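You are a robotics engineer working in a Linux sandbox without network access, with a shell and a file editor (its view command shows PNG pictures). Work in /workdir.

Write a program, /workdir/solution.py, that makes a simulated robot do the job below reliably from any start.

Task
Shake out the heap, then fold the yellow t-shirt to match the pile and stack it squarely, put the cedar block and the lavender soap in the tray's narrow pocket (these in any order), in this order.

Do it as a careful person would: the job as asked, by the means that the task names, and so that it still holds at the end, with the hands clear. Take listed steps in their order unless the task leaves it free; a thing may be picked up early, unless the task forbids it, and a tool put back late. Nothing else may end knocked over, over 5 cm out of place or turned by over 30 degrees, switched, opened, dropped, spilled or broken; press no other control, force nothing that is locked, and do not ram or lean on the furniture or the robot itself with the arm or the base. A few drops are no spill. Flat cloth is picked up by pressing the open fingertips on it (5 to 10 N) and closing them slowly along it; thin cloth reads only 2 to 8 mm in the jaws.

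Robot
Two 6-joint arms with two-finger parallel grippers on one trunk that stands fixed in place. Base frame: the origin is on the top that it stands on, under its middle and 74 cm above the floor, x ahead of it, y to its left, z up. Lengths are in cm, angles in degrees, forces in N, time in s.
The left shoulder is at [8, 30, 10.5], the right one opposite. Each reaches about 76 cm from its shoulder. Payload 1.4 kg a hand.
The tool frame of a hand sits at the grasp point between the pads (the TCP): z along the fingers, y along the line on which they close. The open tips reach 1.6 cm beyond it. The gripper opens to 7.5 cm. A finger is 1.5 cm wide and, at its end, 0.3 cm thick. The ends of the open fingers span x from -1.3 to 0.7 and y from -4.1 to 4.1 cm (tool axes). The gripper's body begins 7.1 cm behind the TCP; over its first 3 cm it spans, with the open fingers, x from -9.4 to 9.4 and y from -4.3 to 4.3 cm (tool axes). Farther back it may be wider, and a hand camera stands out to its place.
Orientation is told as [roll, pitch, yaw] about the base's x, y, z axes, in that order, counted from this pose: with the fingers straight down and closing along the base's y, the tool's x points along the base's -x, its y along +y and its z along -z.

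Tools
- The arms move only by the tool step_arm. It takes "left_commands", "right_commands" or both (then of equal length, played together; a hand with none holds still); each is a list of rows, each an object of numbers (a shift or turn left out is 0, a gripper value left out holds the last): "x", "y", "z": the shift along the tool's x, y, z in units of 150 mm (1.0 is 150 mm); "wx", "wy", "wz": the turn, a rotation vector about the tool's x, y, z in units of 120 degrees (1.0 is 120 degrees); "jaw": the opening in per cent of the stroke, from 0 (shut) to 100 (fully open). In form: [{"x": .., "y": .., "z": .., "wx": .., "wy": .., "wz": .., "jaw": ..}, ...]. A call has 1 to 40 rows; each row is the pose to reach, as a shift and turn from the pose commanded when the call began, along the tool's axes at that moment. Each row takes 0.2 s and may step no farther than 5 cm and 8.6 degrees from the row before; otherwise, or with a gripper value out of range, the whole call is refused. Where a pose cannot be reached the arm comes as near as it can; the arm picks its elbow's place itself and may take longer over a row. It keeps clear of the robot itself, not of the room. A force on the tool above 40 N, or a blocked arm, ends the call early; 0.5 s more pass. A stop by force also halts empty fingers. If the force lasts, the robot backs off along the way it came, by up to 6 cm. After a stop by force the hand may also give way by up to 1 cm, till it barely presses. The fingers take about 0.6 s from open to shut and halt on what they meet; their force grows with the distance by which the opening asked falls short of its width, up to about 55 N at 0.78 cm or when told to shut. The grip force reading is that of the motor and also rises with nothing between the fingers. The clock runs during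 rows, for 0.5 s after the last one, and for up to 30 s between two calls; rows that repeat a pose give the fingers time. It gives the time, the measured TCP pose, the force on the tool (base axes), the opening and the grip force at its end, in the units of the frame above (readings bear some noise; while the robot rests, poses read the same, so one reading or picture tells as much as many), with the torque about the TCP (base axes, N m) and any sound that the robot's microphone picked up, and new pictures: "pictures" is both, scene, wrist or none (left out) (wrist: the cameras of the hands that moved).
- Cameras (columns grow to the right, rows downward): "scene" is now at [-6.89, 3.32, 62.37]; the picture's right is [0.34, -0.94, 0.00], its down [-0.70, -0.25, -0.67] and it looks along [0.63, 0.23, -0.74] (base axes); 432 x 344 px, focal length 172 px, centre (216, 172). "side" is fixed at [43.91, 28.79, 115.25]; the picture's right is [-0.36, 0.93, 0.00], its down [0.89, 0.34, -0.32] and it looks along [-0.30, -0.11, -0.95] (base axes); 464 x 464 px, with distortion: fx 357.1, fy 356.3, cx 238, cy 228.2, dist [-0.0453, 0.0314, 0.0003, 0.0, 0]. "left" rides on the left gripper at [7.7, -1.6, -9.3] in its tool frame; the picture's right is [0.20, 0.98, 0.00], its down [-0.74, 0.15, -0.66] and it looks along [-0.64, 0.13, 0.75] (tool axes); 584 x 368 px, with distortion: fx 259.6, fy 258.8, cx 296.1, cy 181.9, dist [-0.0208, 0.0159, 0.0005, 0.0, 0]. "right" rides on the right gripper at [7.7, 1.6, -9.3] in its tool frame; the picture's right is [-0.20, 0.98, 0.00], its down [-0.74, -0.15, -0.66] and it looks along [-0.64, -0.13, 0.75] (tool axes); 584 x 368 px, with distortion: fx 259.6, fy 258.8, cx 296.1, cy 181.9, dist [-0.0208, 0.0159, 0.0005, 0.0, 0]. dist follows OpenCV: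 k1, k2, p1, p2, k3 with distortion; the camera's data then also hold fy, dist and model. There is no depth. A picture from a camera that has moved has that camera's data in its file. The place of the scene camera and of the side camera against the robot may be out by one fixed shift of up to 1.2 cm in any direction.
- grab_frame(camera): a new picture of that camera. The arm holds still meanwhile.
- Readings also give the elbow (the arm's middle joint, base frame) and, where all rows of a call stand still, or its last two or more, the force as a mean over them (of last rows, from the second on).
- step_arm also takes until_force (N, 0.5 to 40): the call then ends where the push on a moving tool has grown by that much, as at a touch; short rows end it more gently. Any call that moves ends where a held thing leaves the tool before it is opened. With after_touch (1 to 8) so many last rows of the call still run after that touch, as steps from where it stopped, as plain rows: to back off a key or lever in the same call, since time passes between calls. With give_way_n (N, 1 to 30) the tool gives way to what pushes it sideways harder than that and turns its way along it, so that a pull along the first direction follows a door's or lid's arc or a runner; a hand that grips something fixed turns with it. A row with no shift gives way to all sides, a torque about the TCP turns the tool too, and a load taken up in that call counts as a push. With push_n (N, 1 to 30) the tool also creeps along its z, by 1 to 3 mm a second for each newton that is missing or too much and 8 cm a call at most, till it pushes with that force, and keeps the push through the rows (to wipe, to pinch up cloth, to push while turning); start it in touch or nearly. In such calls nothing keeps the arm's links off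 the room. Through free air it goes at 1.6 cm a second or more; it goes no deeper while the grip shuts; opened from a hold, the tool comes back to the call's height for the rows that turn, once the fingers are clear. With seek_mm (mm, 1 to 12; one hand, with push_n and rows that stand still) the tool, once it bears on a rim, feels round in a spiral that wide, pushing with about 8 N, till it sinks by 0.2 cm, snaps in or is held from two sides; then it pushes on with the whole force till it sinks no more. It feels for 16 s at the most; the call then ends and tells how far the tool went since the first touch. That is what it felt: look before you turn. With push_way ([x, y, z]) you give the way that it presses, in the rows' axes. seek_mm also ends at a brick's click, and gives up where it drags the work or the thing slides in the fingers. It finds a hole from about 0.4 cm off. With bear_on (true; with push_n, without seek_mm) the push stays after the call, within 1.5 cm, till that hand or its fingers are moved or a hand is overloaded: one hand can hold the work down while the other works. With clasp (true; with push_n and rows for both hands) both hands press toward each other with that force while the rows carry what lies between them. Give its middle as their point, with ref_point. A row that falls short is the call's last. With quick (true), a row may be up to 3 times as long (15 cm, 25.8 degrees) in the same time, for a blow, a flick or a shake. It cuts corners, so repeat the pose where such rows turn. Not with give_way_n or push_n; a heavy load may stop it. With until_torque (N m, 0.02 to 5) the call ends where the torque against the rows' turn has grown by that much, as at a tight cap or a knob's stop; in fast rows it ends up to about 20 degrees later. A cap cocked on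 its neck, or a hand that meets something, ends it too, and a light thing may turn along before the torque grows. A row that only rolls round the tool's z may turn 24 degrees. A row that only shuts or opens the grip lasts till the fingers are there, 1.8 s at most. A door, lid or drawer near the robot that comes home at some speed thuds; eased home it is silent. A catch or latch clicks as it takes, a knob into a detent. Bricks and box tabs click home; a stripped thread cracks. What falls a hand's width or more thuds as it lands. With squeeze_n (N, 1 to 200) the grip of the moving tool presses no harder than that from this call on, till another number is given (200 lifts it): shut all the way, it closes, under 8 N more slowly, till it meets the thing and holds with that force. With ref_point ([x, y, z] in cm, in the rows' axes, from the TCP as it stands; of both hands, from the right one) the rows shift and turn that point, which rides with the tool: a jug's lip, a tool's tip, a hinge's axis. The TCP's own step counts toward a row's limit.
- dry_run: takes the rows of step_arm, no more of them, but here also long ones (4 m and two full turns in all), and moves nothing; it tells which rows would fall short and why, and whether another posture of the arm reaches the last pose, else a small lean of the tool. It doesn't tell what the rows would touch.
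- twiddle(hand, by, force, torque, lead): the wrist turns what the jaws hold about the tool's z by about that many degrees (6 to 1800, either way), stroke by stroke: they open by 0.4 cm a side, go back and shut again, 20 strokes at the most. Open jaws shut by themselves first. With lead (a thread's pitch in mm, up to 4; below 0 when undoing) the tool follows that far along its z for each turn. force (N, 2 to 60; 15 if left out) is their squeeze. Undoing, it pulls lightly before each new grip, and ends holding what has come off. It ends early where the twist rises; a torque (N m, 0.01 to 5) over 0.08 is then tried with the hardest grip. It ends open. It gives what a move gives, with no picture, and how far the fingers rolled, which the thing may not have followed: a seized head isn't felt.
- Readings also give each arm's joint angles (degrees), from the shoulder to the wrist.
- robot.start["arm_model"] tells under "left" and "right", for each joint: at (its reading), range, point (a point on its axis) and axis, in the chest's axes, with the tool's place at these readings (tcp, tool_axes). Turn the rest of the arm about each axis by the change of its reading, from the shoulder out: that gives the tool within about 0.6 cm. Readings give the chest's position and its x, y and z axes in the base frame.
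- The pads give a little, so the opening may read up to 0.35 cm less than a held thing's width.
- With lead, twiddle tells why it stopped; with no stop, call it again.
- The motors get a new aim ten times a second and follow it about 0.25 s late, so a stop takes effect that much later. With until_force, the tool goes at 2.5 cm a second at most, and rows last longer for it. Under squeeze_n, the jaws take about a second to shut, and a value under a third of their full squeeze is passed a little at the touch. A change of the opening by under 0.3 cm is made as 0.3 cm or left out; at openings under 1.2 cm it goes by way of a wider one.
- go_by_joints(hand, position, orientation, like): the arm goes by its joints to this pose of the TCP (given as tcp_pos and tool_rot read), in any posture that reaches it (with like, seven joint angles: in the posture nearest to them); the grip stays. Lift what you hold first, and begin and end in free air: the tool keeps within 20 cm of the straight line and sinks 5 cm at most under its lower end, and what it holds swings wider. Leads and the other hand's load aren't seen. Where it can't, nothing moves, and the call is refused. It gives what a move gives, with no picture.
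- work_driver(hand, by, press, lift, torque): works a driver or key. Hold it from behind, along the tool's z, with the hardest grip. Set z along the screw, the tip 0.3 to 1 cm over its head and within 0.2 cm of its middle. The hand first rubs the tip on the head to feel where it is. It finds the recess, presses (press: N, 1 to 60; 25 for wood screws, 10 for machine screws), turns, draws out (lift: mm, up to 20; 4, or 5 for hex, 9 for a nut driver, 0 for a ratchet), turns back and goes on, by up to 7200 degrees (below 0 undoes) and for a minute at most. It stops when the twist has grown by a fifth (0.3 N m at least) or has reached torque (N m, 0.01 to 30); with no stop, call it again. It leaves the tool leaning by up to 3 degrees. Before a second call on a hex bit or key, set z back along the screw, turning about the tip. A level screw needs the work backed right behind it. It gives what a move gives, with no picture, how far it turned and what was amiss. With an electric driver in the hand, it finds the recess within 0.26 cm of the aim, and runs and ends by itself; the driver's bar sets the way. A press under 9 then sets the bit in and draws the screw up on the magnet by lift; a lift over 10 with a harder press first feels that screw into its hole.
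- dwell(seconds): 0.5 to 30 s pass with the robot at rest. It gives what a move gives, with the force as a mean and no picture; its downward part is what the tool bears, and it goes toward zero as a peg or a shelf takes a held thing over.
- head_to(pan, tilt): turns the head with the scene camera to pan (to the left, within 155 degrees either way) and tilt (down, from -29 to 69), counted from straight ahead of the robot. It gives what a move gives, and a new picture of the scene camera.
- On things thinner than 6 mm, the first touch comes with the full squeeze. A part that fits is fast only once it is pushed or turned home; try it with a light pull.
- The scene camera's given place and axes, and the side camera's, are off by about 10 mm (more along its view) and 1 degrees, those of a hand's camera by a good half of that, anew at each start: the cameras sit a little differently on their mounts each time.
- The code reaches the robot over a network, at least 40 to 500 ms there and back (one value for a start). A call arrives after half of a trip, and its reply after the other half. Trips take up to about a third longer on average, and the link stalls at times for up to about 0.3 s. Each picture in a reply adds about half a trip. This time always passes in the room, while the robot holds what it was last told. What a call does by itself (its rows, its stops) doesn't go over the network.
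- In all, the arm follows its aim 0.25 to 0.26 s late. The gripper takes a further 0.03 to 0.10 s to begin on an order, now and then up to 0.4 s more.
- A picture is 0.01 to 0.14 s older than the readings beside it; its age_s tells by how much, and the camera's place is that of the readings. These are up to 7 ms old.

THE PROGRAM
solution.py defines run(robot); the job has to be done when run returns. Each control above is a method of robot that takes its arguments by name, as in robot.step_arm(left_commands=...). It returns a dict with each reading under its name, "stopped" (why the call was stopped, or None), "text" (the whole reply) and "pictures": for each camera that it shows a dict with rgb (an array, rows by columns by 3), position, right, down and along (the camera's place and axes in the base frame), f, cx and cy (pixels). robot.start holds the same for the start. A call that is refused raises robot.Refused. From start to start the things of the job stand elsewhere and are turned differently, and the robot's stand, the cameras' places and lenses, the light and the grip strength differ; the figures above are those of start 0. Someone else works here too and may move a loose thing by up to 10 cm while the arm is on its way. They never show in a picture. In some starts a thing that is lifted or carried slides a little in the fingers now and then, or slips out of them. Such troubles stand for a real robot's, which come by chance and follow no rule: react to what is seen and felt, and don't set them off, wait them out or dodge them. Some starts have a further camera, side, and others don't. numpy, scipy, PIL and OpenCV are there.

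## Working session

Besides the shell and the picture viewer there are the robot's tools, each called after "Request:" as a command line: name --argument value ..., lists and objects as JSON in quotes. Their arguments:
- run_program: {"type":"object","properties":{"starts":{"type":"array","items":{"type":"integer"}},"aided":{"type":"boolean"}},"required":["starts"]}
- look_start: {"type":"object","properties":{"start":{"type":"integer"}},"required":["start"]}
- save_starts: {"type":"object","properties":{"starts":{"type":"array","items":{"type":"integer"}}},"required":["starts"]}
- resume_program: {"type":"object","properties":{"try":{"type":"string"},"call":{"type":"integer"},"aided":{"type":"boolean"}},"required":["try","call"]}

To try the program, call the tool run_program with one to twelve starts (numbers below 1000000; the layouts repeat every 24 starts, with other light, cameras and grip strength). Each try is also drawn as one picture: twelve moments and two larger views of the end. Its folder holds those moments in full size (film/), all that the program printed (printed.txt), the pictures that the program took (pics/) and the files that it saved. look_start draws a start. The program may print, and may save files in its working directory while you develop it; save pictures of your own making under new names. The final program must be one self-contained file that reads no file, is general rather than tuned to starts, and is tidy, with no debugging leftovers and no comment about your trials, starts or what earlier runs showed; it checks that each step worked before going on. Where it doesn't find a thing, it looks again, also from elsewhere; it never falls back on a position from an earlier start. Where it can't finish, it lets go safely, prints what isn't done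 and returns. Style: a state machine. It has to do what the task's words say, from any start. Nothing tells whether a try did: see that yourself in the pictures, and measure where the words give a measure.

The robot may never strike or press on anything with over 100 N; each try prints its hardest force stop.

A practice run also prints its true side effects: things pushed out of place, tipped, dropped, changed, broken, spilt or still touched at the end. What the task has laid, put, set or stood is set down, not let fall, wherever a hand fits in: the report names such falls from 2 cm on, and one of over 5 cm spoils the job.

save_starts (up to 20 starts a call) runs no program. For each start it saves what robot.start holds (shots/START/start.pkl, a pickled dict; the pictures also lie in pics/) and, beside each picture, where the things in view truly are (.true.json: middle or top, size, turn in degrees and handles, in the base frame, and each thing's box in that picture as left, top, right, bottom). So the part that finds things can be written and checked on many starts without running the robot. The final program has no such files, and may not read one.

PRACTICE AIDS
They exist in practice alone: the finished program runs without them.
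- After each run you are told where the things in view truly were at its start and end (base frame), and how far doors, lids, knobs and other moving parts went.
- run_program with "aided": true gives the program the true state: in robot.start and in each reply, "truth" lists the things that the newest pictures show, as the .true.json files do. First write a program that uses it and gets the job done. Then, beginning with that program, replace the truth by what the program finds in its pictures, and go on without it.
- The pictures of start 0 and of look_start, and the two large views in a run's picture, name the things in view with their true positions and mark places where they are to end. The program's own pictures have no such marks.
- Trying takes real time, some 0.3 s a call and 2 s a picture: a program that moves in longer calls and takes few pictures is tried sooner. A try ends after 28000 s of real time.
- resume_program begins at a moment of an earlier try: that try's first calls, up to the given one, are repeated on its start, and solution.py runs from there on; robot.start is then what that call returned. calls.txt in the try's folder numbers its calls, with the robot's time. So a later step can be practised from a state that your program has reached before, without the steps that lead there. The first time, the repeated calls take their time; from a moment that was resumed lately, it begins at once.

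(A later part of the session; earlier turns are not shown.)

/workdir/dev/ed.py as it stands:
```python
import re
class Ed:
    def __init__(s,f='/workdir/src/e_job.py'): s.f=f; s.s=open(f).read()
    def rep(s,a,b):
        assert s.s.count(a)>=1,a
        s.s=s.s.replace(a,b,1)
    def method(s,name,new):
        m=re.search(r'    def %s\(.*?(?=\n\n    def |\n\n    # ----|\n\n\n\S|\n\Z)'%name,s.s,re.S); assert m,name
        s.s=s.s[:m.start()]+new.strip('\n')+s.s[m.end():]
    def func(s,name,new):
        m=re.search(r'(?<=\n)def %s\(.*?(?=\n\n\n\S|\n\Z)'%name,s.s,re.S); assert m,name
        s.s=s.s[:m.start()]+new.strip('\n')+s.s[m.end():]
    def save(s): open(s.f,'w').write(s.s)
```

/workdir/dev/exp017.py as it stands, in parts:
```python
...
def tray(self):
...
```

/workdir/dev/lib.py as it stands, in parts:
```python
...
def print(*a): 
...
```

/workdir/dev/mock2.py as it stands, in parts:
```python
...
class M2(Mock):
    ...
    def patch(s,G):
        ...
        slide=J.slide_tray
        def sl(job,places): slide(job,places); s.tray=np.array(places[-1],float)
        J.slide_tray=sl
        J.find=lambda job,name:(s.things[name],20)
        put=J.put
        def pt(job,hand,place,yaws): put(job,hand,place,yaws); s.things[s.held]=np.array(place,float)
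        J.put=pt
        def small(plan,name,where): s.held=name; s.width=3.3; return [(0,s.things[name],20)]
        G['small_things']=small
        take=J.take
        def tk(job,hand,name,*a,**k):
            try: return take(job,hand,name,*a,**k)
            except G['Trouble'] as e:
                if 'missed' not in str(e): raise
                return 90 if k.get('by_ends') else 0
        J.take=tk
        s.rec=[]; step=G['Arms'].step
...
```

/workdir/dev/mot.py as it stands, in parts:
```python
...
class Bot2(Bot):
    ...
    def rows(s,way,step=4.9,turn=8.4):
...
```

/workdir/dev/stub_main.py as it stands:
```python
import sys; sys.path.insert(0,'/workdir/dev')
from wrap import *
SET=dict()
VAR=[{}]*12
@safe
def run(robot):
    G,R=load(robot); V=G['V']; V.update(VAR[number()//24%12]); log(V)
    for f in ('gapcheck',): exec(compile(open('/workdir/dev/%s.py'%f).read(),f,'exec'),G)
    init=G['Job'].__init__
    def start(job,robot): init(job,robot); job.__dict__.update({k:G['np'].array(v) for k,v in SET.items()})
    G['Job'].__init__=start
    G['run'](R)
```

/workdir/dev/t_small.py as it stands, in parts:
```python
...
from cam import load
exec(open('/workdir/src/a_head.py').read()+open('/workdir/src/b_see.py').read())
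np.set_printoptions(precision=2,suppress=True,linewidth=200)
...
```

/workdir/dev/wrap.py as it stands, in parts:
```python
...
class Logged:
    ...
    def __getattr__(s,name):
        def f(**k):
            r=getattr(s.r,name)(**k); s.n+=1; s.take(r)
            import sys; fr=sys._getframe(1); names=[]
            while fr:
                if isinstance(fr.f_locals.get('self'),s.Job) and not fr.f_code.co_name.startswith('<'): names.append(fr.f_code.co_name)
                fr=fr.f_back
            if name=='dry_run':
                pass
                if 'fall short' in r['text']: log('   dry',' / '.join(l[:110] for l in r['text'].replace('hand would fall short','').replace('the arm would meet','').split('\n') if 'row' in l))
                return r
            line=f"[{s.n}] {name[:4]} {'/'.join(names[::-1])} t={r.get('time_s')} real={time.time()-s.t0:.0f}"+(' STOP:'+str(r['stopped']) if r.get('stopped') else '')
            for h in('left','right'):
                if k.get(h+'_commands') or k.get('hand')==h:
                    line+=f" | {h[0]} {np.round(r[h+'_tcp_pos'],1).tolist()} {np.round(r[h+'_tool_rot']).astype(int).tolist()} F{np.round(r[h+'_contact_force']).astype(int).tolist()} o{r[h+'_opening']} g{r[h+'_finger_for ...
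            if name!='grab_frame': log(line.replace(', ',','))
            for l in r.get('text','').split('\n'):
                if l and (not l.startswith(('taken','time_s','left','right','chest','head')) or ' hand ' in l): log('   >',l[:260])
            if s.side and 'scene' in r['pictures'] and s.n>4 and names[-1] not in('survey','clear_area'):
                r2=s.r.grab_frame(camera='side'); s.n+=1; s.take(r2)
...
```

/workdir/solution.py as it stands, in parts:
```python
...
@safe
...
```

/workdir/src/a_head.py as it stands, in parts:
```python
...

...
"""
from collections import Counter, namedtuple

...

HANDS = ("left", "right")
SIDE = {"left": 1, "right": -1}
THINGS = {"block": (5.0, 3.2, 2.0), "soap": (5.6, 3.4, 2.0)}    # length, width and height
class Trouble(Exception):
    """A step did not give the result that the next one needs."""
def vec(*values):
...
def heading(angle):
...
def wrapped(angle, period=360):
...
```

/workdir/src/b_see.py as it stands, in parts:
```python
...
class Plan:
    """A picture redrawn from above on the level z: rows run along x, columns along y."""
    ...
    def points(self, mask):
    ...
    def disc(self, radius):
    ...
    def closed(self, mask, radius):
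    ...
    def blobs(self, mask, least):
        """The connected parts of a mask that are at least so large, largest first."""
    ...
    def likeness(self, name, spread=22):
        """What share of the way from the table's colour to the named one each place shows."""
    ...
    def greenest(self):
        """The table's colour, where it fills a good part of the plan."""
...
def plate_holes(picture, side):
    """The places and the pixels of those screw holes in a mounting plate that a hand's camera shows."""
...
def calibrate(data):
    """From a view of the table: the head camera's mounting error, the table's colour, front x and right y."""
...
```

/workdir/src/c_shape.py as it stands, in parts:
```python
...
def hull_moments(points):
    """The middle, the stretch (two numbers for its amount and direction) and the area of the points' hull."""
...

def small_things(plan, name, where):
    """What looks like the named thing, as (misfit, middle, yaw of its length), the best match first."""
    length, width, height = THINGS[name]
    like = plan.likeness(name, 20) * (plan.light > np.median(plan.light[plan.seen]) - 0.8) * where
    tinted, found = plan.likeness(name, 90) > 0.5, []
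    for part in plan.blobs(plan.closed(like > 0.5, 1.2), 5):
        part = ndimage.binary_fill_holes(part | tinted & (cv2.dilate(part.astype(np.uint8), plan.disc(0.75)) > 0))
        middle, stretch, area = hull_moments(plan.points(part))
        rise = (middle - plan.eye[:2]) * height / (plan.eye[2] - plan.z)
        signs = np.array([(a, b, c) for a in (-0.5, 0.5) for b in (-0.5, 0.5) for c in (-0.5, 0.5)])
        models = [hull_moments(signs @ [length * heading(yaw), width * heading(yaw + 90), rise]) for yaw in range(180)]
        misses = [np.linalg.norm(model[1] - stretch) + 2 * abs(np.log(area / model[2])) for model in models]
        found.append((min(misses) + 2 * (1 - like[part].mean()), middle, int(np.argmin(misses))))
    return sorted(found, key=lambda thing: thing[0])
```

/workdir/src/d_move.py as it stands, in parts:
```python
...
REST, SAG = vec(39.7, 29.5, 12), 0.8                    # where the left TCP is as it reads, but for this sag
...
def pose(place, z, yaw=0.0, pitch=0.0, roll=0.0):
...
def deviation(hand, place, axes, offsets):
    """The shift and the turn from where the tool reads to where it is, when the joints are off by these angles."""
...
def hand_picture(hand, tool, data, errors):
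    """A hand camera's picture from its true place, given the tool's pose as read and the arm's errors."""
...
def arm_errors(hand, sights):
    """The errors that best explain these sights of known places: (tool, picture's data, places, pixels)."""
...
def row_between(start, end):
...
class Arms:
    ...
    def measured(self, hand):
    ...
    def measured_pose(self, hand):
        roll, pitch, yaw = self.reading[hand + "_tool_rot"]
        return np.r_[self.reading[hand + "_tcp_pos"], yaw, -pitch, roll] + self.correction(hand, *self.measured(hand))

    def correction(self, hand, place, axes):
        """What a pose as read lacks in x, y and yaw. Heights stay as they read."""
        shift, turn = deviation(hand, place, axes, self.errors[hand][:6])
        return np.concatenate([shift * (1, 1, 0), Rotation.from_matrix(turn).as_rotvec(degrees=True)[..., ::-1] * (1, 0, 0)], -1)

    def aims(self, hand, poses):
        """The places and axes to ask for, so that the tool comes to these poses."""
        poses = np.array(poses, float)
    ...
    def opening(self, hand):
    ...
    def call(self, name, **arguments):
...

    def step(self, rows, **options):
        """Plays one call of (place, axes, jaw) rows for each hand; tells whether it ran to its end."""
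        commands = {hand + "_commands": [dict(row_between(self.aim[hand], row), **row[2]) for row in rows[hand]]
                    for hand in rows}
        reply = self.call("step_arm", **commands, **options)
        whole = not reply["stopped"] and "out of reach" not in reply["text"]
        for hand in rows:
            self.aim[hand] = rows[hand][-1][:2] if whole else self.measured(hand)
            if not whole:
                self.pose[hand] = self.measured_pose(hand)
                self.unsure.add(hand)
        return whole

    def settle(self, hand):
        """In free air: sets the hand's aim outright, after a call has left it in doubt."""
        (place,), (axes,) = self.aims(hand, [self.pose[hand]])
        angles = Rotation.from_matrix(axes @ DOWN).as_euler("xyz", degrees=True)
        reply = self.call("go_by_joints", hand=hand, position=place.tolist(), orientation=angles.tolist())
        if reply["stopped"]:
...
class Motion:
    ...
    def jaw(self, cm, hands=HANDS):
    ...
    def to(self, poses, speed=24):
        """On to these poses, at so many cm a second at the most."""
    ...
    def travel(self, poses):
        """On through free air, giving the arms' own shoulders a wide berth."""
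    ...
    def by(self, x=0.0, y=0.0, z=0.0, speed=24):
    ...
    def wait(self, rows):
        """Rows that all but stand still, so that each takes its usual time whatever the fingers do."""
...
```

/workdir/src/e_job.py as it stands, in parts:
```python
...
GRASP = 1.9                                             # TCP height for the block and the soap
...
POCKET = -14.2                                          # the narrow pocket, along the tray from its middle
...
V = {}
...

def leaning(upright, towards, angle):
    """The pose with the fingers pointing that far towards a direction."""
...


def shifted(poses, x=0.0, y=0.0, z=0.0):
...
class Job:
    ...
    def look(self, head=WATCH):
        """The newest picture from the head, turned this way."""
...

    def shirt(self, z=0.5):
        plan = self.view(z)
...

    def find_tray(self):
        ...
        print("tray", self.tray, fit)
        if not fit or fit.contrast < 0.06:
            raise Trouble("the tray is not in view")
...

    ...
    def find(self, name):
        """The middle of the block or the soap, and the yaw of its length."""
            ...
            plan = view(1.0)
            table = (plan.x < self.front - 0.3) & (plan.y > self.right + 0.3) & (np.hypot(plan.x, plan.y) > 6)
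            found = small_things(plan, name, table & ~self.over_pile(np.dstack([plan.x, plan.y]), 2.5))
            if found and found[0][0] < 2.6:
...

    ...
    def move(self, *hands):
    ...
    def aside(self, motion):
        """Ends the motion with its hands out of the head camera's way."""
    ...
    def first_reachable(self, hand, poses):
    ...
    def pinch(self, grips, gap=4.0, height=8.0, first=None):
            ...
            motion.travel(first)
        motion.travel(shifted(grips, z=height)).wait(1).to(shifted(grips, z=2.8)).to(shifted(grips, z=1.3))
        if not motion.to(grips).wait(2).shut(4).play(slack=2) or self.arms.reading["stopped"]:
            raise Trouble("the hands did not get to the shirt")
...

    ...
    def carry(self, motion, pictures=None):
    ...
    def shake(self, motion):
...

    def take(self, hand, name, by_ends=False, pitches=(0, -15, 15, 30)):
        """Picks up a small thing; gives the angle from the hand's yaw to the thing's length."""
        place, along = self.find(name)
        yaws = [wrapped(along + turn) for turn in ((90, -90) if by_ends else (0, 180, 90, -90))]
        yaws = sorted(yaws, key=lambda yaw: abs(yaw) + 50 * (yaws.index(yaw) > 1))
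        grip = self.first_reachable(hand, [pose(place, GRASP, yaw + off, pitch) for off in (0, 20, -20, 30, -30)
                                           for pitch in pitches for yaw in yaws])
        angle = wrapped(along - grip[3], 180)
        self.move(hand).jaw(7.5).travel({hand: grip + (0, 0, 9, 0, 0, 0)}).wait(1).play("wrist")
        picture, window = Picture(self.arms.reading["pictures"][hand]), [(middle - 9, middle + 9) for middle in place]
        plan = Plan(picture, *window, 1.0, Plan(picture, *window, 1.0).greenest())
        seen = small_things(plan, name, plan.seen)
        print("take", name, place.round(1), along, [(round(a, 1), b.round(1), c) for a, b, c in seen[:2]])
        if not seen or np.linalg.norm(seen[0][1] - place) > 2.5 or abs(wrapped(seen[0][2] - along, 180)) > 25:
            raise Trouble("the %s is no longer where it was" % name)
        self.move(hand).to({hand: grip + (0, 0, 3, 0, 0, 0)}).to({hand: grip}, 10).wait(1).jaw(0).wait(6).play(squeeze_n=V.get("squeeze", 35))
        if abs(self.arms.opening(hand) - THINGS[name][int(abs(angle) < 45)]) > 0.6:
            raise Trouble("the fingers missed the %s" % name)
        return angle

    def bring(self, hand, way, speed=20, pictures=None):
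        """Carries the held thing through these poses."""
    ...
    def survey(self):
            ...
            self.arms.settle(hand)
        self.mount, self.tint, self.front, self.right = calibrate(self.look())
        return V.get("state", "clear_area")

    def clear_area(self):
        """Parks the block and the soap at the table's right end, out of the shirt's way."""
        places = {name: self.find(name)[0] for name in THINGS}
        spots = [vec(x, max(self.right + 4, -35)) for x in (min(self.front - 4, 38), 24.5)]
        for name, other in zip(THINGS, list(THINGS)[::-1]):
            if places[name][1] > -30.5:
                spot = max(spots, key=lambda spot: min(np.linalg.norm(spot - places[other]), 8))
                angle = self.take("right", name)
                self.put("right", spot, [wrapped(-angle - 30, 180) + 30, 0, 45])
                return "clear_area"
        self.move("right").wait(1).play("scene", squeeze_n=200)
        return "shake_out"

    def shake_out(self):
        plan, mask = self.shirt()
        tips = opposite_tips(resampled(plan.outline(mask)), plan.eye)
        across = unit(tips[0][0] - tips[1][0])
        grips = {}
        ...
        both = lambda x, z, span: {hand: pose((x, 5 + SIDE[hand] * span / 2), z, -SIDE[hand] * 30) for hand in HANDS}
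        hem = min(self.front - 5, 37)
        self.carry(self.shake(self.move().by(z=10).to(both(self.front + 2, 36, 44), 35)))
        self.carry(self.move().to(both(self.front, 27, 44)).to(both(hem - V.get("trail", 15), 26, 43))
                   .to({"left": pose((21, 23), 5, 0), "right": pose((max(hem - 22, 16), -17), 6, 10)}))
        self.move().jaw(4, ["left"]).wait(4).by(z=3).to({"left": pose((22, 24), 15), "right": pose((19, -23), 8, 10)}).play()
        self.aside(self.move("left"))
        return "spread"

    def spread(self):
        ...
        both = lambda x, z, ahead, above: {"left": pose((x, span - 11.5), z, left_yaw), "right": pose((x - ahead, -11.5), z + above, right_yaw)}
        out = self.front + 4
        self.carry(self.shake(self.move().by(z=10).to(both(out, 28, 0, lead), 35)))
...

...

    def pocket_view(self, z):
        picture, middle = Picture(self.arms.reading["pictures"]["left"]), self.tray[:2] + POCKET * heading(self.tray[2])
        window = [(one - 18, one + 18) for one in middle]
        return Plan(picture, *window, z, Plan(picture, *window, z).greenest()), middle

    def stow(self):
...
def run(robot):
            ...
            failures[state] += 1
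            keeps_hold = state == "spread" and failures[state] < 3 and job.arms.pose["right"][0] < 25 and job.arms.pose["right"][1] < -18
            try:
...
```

View /workdir/out/a.png

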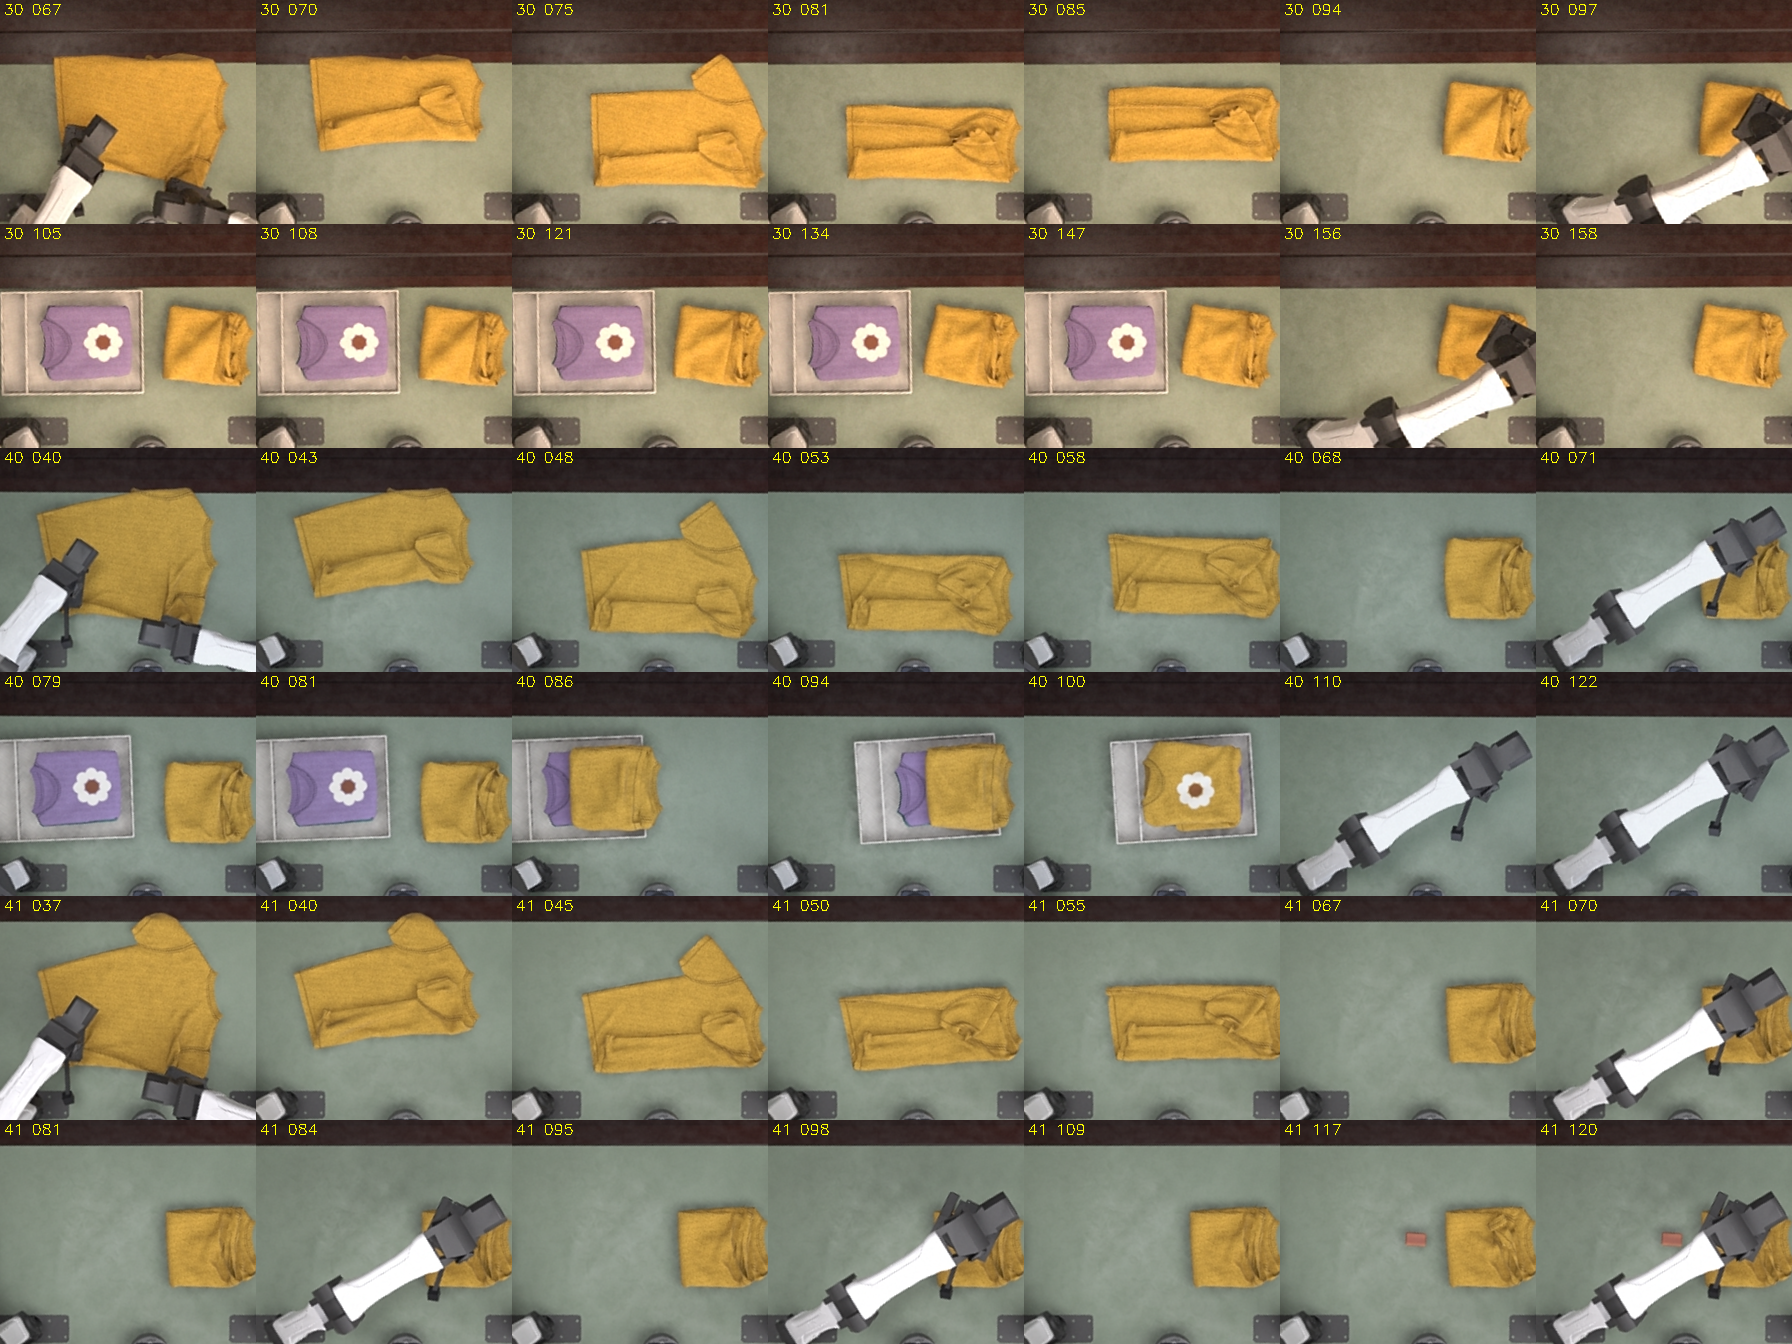

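```bash
cd /workdir/dev; python3 - <<'EOF'
from ed import Ed
e=Ed('/workdir/src/a_head.py'); e.rep('from collections','import re\nfrom collections'); e.save()
e=Ed('/workdir/src/d_move.py')
e.method('correction','''
    def correction(self, hand, place, axes):
        """What a pose as read lacks in place and yaw. Heights still leave out the sag that all poses share."""
        shift, turn = deviation(hand, place, axes, self.errors[hand][:6])
        yaw = Rotation.from_matrix(turn).as_rotvec(degrees=True)[..., 2:]
        return np.concatenate([shift + (0, 0, SAG), yaw * (1, 0, 0)], -1)
''')
e.method('step','''
    def step(self, rows, **options):
        """Plays one call of (place, axes, jaw) rows for each hand.

        A row that falls short is the call's last: gives how many rows ran, and by how much that one fell short.
        """
        commands = {hand + "_commands": [dict(row_between(self.aim[hand], row), **row[2]) for row in rows[hand]]
                    for hand in rows}
        reply = self.call("step_arm", **commands, **options)
        short = re.findall(r"(\\w+) hand out of reach.*?row (\\d+).*?short by ([\\d.]+) cm and ([\\d.]+)", reply["text"])
        count = min([int(row) for _, row, _, _ in short] + [len(one) for one in rows.values()])
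        for hand in rows:
            self.aim[hand] = rows[hand][count - 1][:2]
            if reply["stopped"] or hand + " hand out of reach" in reply["text"]:
                self.aim[hand] = self.measured(hand)
                self.unsure.add(hand)
        return count, np.inf if reply["stopped"] else max([0] + [float(cm) + float(turn) / 10 for _, _, cm, turn in short])
''')
e.method('play','''
    def play(self, pictures=None, slack=1.0, **options):
        """Tells whether the hands got to the end with no stop, and no row falling short by more than the slack."""
        done, count = 0, len(next(iter(self.rows.values())))
        while done < count:
            options.update({"quick": True} if self.quick else {})
            options.update({"pictures": pictures} if pictures and done + 40 >= count else {})
            ran, short = self.arms.step({hand: rows[done:done + 40] for hand, rows in self.rows.items()}, **options)
            if short > slack:
                self.arms.pose.update({hand: self.arms.measured_pose(hand) for hand in self.rows})
                return False
            done, self.quick = done + ran, self.quick or short > 0
        self.arms.pose.update(self.pose)
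        return True
''')
e.save()

e=Ed('/workdir/src/c_shape.py')
e.func('small_things','''
def small_things(plan, name, where):
    """What looks like the named thing, on any of its faces: (misfit, middle, yaw of its length), the best first."""
    like = plan.likeness(name, 20) * (plan.light > np.median(plan.light[plan.seen]) - 0.8) * where
    tinted, found = (plan.likeness(name, 90) > 0.5) & where, []
    signs = np.array([(a, b, c) for a in (-0.5, 0.5) for b in (-0.5, 0.5) for c in (-0.5, 0.5)])
    for part in plan.blobs(plan.closed(like > 0.5, 1.2), 5):
        part = ndimage.binary_fill_holes(part | tinted & (cv2.dilate(part.astype(np.uint8), plan.disc(0.75)) > 0))
        middle, stretch, area = hull_moments(plan.points(part))
        slant, fits = (middle - plan.eye[:2]) / (plan.eye[2] - plan.z), []
        for odds, order in ((0, [0, 1, 2]), (0.7, [0, 2, 1]), (0.9, [1, 2, 0])):
            length, width, height = vec(*THINGS[name])[order]
            scale = (plan.eye[2] - plan.z) / (plan.eye[2] - height / 2)
            for yaw in range(0, 180, 2):
                model = hull_moments(scale * signs @ [length * heading(yaw), width * heading(yaw + 90), height * slant])
                misfit = np.linalg.norm(model[1] - stretch) + 2 * abs(np.log(area / model[2])) + 2 * (1 - like[part].mean())
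                fits.append((odds + misfit, middle - (height / 2 - plan.z) * slant, yaw))
        found.append(min(fits, key=lambda fit: fit[0]))
    return sorted(found, key=lambda thing: thing[0])
''')
e.save()

e=Ed()
e.rep('''V = {}
''','''V = {}

# Where the left hand looks at its own (1) or at the other arm's (-1) mounting plate; mirrored for the right.
PLATE_VIEWS = ((1, (17, 12, 13, 50, 0, 0)), (-1, (15, -4, 13, -55, -15, 0)), (-1, (15, -12, 13, -100, 0, 0)),
               (1, (15, 14, 15, -160, 0, 0)))
''')
e.rep('''def leaning(''','''def mirrored(hand, left):
    """A pose for the left hand as the same for this hand."""
    return vec(*left) * (1, SIDE[hand], 1, SIDE[hand], 1, SIDE[hand])


def leaning(''')
e.rep('''        self.mount, self.tint, self.front, self.right = calibrate(self.look())
        return V.get("state", "clear_area")
''','''        self.mount, self.tint, self.front, self.right = calibrate(self.look())
        return "gauge_arms"

    def gauge_arms(self):
        """Learns how far each arm's readings are off, from its camera's views of the mounting plates."""
        for hand in HANDS:
            errors, sights, motion = np.zeros(12), [], self.move(hand).jaw(0).travel({hand: mirrored(hand, (26, 12, 14, 40, 0, 0))})
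            for plate, view in PLATE_VIEWS:
                if not motion.travel({hand: mirrored(hand, view)}).wait(2).play("wrist"):
                    raise Trouble("the %s hand did not get to its view" % hand)
                shot, motion = (self.arms.measured(hand), self.arms.reading["pictures"][hand]), self.move(hand)
                holes = plate_holes(hand_picture(hand, *shot, errors), plate * SIDE[hand])
                if holes:
                    sights.append((*shot, *holes))
                    errors = arm_errors(hand, sights)
            self.arms.errors[hand] = errors
            print("errors", hand, len(sights), errors.round(1))
            self.aside(self.move(hand).travel({hand: mirrored(hand, (26, 20, 15, -60, 0, 0))}))
        return V.get("state", "clear_area")
''')
e.rep('''        hem = min(self.front - 5, 37)
        self.carry(self.shake(self.move().by(z=10).to(both(self.front + 2, 36, 44), 35)))
        self.carry(self.move().to(both(self.front, 27, 44)).to(both(hem - V.get("trail", 15), 26, 43))
                   .to({"left": pose((21, 23), 5, 0), "right": pose((max(hem - 22, 16), -17), 6, 10)}))
        self.move().jaw(4, ["left"]).wait(4).by(z=3).to({"left": pose((22, 24), 15), "right": pose((19, -23), 8, 10)}).play()
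        self.aside(self.move("left"))
''','''        low = 17 + V.get("hang", 36) - min(self.front - 5, 37)
        ends = {"left": pose((18.5, 25), low, 30), "right": pose((15.5, -17), low, -15, 28, 18)}
        self.carry(self.shake(self.move().by(z=10).to(both(self.front + 2, 36, 44), 35)))
        self.carry(self.move().to(both(self.front + 1, low + 3, 43)).to(ends).to(shifted(ends, z=11 - low), 15))
        self.aside(self.move("left").to({"left": pose((20, 25), 6, 30)}).jaw(4).wait(4).by(z=8))
''')
e.rep('out = self.front + 4','out = min(self.front + 4, 54.5)')
e.rep('.wait(1).to(shifted(grips, z=2.8)).to(shifted(grips, z=1.3))','.wait(1).to(shifted(grips, z=3.9)).to(shifted(grips, z=1.3), 7)')
e.rep('''.play(slack=2) or self.arms.reading["stopped"]:''','''.play(slack=2):''')
e.rep('fit.contrast < 0.06','fit.contrast < 0.03')
e.method('take','''
    def take(self, hand, name, by_ends=False, pitches=(0, -15, 15, 30)):
        """Picks up a small thing; gives the angle from the hand's yaw to the thing's length."""
        place, along = self.find(name)
        yaws = sorted((wrapped(along + turn) for turn in (90, -90)), key=abs)
        if not by_ends:
            yaws = sorted((wrapped(along + turn) for turn in (0, 180)), key=abs) + yaws
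        grip = self.first_reachable(hand, [pose(place, GRASP, yaw + off, pitch) for off in (0, 15, -15, 30, -30)
                                           for pitch in pitches for yaw in yaws])
        self.move(hand).jaw(7.5).travel({hand: grip + (0, 0, 9, 0, 0, 0)}).wait(2).play("wrist")
        plan = self.near_view(hand, place, 9, 1.0)
        seen = small_things(plan, name, self.on_table(plan))
        print("take", name, place.round(1), along, [(round(a, 1), b.round(1), c) for a, b, c in seen[:2]], grip[3:])
        if not seen or np.linalg.norm(seen[0][1] - place) > 1.5 or abs(wrapped(seen[0][2] - along, 180)) > 25:
            raise Trouble("the %s is no longer where it was" % name)
        grip[:2], angle = (place + seen[0][1]) / 2, wrapped(along - grip[3], 180)
        self.move(hand).to({hand: grip + (0, 0, 3.5, 0, 0, 0)}).to({hand: grip}, 8).wait(1).jaw(0).wait(6).play(squeeze_n=V.get("squeeze", 35))
        if not 1.5 < self.arms.opening(hand) < THINGS[name][0] + 0.4:
            raise Trouble("the fingers missed the %s" % name)
        return 90 * round(angle / 90)
''')
e.rep('''    def shirt(self''','''    def near_view(self, hand, middle, reach, z):
        """The newest picture from a hand's camera, round this place."""
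        picture, window = self.arms.picture(hand), [(one - reach, one + reach) for one in middle]
        plan = Plan(picture, *window, z)
        plan.seen &= self.on_table(plan)
        return Plan(picture, *window, z, plan.greenest())

    def on_table(self, plan):
        return plan.seen & (plan.x < self.front - 0.3) & (plan.y > self.right + 0.3) & (np.hypot(plan.x, plan.y) > 6)

    def shirt(self''')
e.rep('''            table = (plan.x < self.front - 0.3) & (plan.y > self.right + 0.3) & (np.hypot(plan.x, plan.y) > 6)
            found = small_things(plan, name, table & ~''','''            found = small_things(plan, name, self.on_table(plan) & ~''')
e.method('pocket_view','''
    def pocket_view(self, z):
        middle = self.tray[:2] + POCKET * heading(self.tray[2])
        return self.near_view("left", middle, 18, z), middle
''')
e.rep('''keeps_hold = state == "spread" and failures[state] < 3 and job.arms.pose["right"][0] < 25 and job.arms.pose["right"][1] < -18''','''keeps_hold = state == "spread" and failures[state] < 3 and job.arms.pose["right"][0] < 18 and job.arms.pose["right"][1] < -15''')
e.save()
EOF
cat mock2.py | head -70; cat t_small.py | head -30
```

```text
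"""Mock with drawn pictures: python3 mock2.py START  (checks logic, row limits, reach)"""
import sys; sys.path.insert(0,'/workdir/dev')
from mock import *
import cv2, cam
def shape(state,front):
    hx=min(front-5,37)
    if state=='spread': return [(hx,19.6),(hx,-11.6),(hx-26,-11.6),(hx-26,-17),(hx-34,-15),(hx-34,24),(hx-26,26),(hx-26,19.6)]
    if state=='fold_near': return [(15,23.5),(15,-3),(9,-6),(9,-13),(15,-16),(26,-19),(36,-19),(46,-16),(54,-13),(52,-6),(46.3,-3),(46.3,23.5)]
    if state=='draw_in': return [(21,23.5),(21,-17),(26,-19),(36,-19),(46,-16),(54,-13),(52,-6),(46.3,-3),(46.3,23.5)]
    g=float(np.clip(front-36,11.5,17)); dy=float(os.environ.get('DY',0))-3.5; a=17+float(os.environ.get('DX',0))
    if state=='fold_far': return [(g,20+dy),(g,-20+dy),(g+5,-22+dy),(g+15,-22+dy),(g+25,-19+dy),(g+34,-12+dy),(g+29,-4+dy),(g+25.3,-4.5+dy),(g+25.3,20+dy)]
    strip=lambda g,h:[(g,h+dy),(g,-20+dy),(g+4,-22+dy),(g+15,-22+dy),(g+19,-20+dy),(g+19,h+dy)]
    if state=='draw_out': return strip(g,20)
    if state=='fold_half': return strip(a,20)
    if state in('fetch_tray','draw_up'): return strip(a,-1)
    if state=='stack': return strip(a+1.5,-1)
class M2(Mock):
    def __init__(s,i):
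        Mock.__init__(s,i); s.pic=cam.load('/workdir/runs/009_start13/pics/003_scene.png')
    def patch(s,G):
        J=G['Job']; Box=G['Box']; view=J.view; T={t['name']:t for t in s.start['truth']}
        tray=[t for n,t in T.items() if n=='drawer tray'][0]; s.tray=np.r_[tray.get('centre',tray.get('top'))[:2],2.]; s.things={'block':np.array([30,-20.]),'soap':np.array([20,-22.])}
        def v(job,*a,**k):
            fr=sys._getframe(1);names=[]
            while fr:
                if fr.f_locals.get('self') is job: names.append(fr.f_code.co_name)
                fr=fr.f_back
            poly=shape('draw_out' if names[-1]=='fold_far' and job.visits['fold_far']>1 else names[-1],job.front); job.look()
            if poly:
                P=G['Picture'](s.pic,job.mount); im=s.pic['rgb'].copy()
                col=im[tuple(P.pixels([20,-12,0])[::-1].astype(int))].astype(float)
                cv2.fillPoly(im,[P.pixels([(10,40,0),(52,40,0),(52,-40,0),(10,-40,0)]).astype(np.int32)],col.tolist())
                cv2.fillPoly(im,[(P.pixels(np.c_[poly,np.full(len(poly),.5)])*8).astype(np.int32)],np.clip(col*np.exp([.29,0,-.57])*1.2,0,255).tolist(),shift=3)
                job.arms.reading=dict(job.arms.reading,pictures={'scene':dict(s.pic,rgb=im)})
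            return view(job,*a,**k)
        J.view=v
        J.find_pile=lambda job,*a,**k: np.array([3.4,0])
        def ft(job):
            far=job.tray is None or job.tray[1]>35
            job.far_view(2.6) if far else job.look()
            job.tray=s.tray.copy()
        J.find_tray=ft
        slide=J.slide_tray
        def sl(job,places): slide(job,places); s.tray=np.array(places[-1],float)
        J.slide_tray=sl
        J.find=lambda job,name:(s.things[name],20)
        put=J.put
        def pt(job,hand,place,yaws): put(job,hand,place,yaws); s.things[s.held]=np.array(place,float)
        J.put=pt
        def small(plan,name,where): s.held=name; s.width=3.3; return [(0,s.things[name],20)]
        G['small_things']=small
        take=J.take
        def tk(job,hand,name,*a,**k):
            try: return take(job,hand,name,*a,**k)
            except G['Trouble'] as e:
                if 'missed' not in str(e): raise
                return 90 if k.get('by_ends') else 0
        J.take=tk
        s.rec=[]; step=G['Arms'].step
        def st(arms,rows,**o):
            fr=sys._getframe(1);names=[]
            while fr:
                if type(fr.f_locals.get('self')) is J: names.append(fr.f_code.co_name)
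                fr=fr.f_back
            for i in range(len(next(iter(rows.values())))): s.rec.append(('/'.join(names[::-1][:2]),[(rows[h][i] if h in rows else arms.aim[h])[:2] for h in G['HANDS']]))
            return step(arms,rows,**o)
        G['Arms'].step=st
        G['Plan'].greenest=lambda p,g=G['Plan'].greenest: g(p) if p.seen.any() else np.zeros(2)
    def reply(s,pics=()):
        s.st['stopped']=None
import sys,glob,json,time,os; sys.path.insert(0,'/workdir/dev')
from cam import load
exec(open('/workdir/src/a_head.py').read()+open('/workdir/src/b_see.py').read())
np.set_printoptions(precision=2,suppress=True,linewidth=200)
THINGS = {"block": vec(5.0, 3.2), "soap": vec(5.6, 3.4)}
Spot=namedtuple('Spot','middle yaw contrast')
def shape(outline):
    m=cv2.moments(np.float32(outline))
    return vec(m["m10"],m["m01"])/m["m00"], vec(m["mu20"]-m["mu02"],2*m["mu11"])/m["m00"], m["m00"]
SH=float(os.environ.get('SH',0.5))
def spots(plan,name,where):
    like=plan.likeness(name,20)*(plan.light>np.median(plan.light[plan.seen])-0.8)*where
    tint=vec(*TINTS[name]); wide=(plan.red*tint[0]+plan.blue*tint[1])/(tint@tint)>SH
    out=[]; size=THINGS[name]
    for part in plan.blobs(plan.closed(like>0.5,1.2),5):
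        part=ndimage.binary_fill_holes(part|(wide&(cv2.dilate(part.astype(np.uint8),plan.disc(0.75))>0)))
        middle,stretch,area=shape(cv2.convexHull(np.float32(plan.points(part))))
        rise=(middle-plan.eye[:2])/(plan.eye[2]-1)
        def model(yaw):
            c=[a*size[0]/2*heading(yaw)+b*size[1]/2*heading(yaw+90)+k*rise for a in(1,-1) for b in(1,-1) for k in(1,-1)]
            return shape(cv2.convexHull(np.float32(c)))
        yaw=min(range(180),key=lambda y:np.linalg.norm(model(y)[1]-stretch))
        miss=np.linalg.norm(model(yaw)[1]-stretch)+2*abs(np.log(area/model(yaw)[2]))+2*(1-like[part].mean())
        out.append(Spot(middle,yaw,-miss))
    return sorted(out,key=lambda f:-f.contrast)
E=[]
for d in sorted(glob.glob('/workdir/runs/01[345]*')):
    fs=sorted(glob.glob(d+'/pics/*scene.png'))
    f=[x for x in fs if not x.endswith('000_scene.png')][0]; c=load(f); i=int(d.split('start')[-1])%24
    T={t['name']:t for t in json.load(open(f'/workdir/shots/{i}/pics/000_side.true.json'))['things']}
```

```bash
cd /workdir/dev; sed -i "s/^        G\['small_things'\]=small/        G['small_things']=small; G['plate_holes']=lambda *a:None/" mock2.py; sed -i "s/if state=='spread': return .*/if state=='spread': return [(hx,20.6),(hx,-10.6),(hx-18,-10.6),(hx-18,-17),(hx-24,-15),(hx-24,24),(hx-18,26),(hx-18,20.6)]/" mock2.py; cp stub_main.py ../solution.py; cd ..; time python3 dev/mock2.py 13 2>&1 | tail -5; grep -B1 "gap\|Trace\|Error\|: " /tmp/mock_start13/log.txt | cut -c1-170 | head -70
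```

```text
mock time 285.7
take soap [ 20. -22.] 20 [(0, array([ 20., -22.]), 20)] [20.  0.  0.]
   gap 44.4 row 6 own -0.9 row 4 of 12
[25] step clear_area/take t=42.3 real=1 | r [20.0,-22.0,1.8] [0,0,20] F[0,0,0] o0.5 g50
   gap 44.4 row 0 own -0.4 row 1 of 9
--
   shirt [[[37.9,2.6,0.1],[31.3,-0.5,0.1],[22.6,7.4,0.1],[38.2,-5.9,0.1]],'neck',[21.9,-1.0,0.5],'open',0.21,'top',11.1]
drag {'left': array([22.98613285, 22.46338469,  0.7       ,  0.13187745,  0.        ,
        0.        ]), 'right': array([ 23.0762439 , -16.68640093,   0.7       ,   0.13187745,
         0.        ,   0.        ])} {'left': array([18.02467018, 14.7       ,  2.6       ,  0.        ,  0.        ,
        0.        ]), 'right': array([ 18.02467018, -24.44988937,   2.6       ,   0.        ,
--
[45] step draw_in/drag/pinch t=90.2 real=2 | l [22.9,22.5,0.6] [0,0,0] F[0,0,0] o0.5 g50 | r [23.0,-16.7,0.6] [0,0,0] F[0,0,0] o0.5 g50
   gap 25.0 row 4 own -1.6 row 4 of 6
[46] step draw_in/drag/carry t=92.1 real=2 | l [18.0,14.7,2.5] [0,0,0] F[0,0,0] o0.5 g50 | r [18.0,-24.5,2.5] [0,0,0] F[0,0,0] o0.5 g50
   gap 25.0 row 7 own -1.6 row 1 of 13
--
far right [35.24721224 -4.33200645] 0.20065966782434685
drag {'left': array([32.92931392, 15.46947861,  0.7       ,  0.6666909 ,  0.        ,
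        0.        ]), 'right': array([ 33.37910234, -23.18383869,   0.7       ,   0.6666909 ,
         0.        ,   0.        ])} {'left': array([33.9, 14.7,  2.6,  0. ,  0. ,  0. ]), 'right': array([ 33.9       , -23.95593423,   2.6       ,   0.        ,
--
   shirt [[[37.9,2.6,0.1],[31.3,-0.5,0.1],[22.6,7.4,0.1],[38.2,-5.9,0.1]],'neck',[21.9,-1.0,0.5],'open',0.21,'top',11.1]
half -25.384576067010528 16.309795789556556 -0.06029371271932149 {'left': array([34.24534909, 15.61752754]), 'right': array([18.23691139, 15.6174769 ])} {'left': array([ 
real	0m5.544s
user	0m5.428s
sys	0m0.228s
```

```bash
cd /workdir/dev; sed -i "s/('taken','time_s','left','right','chest','head')/('taken','time_s','left','right','chest','head','stop')/" wrap.py
```

```text
(no output)
```

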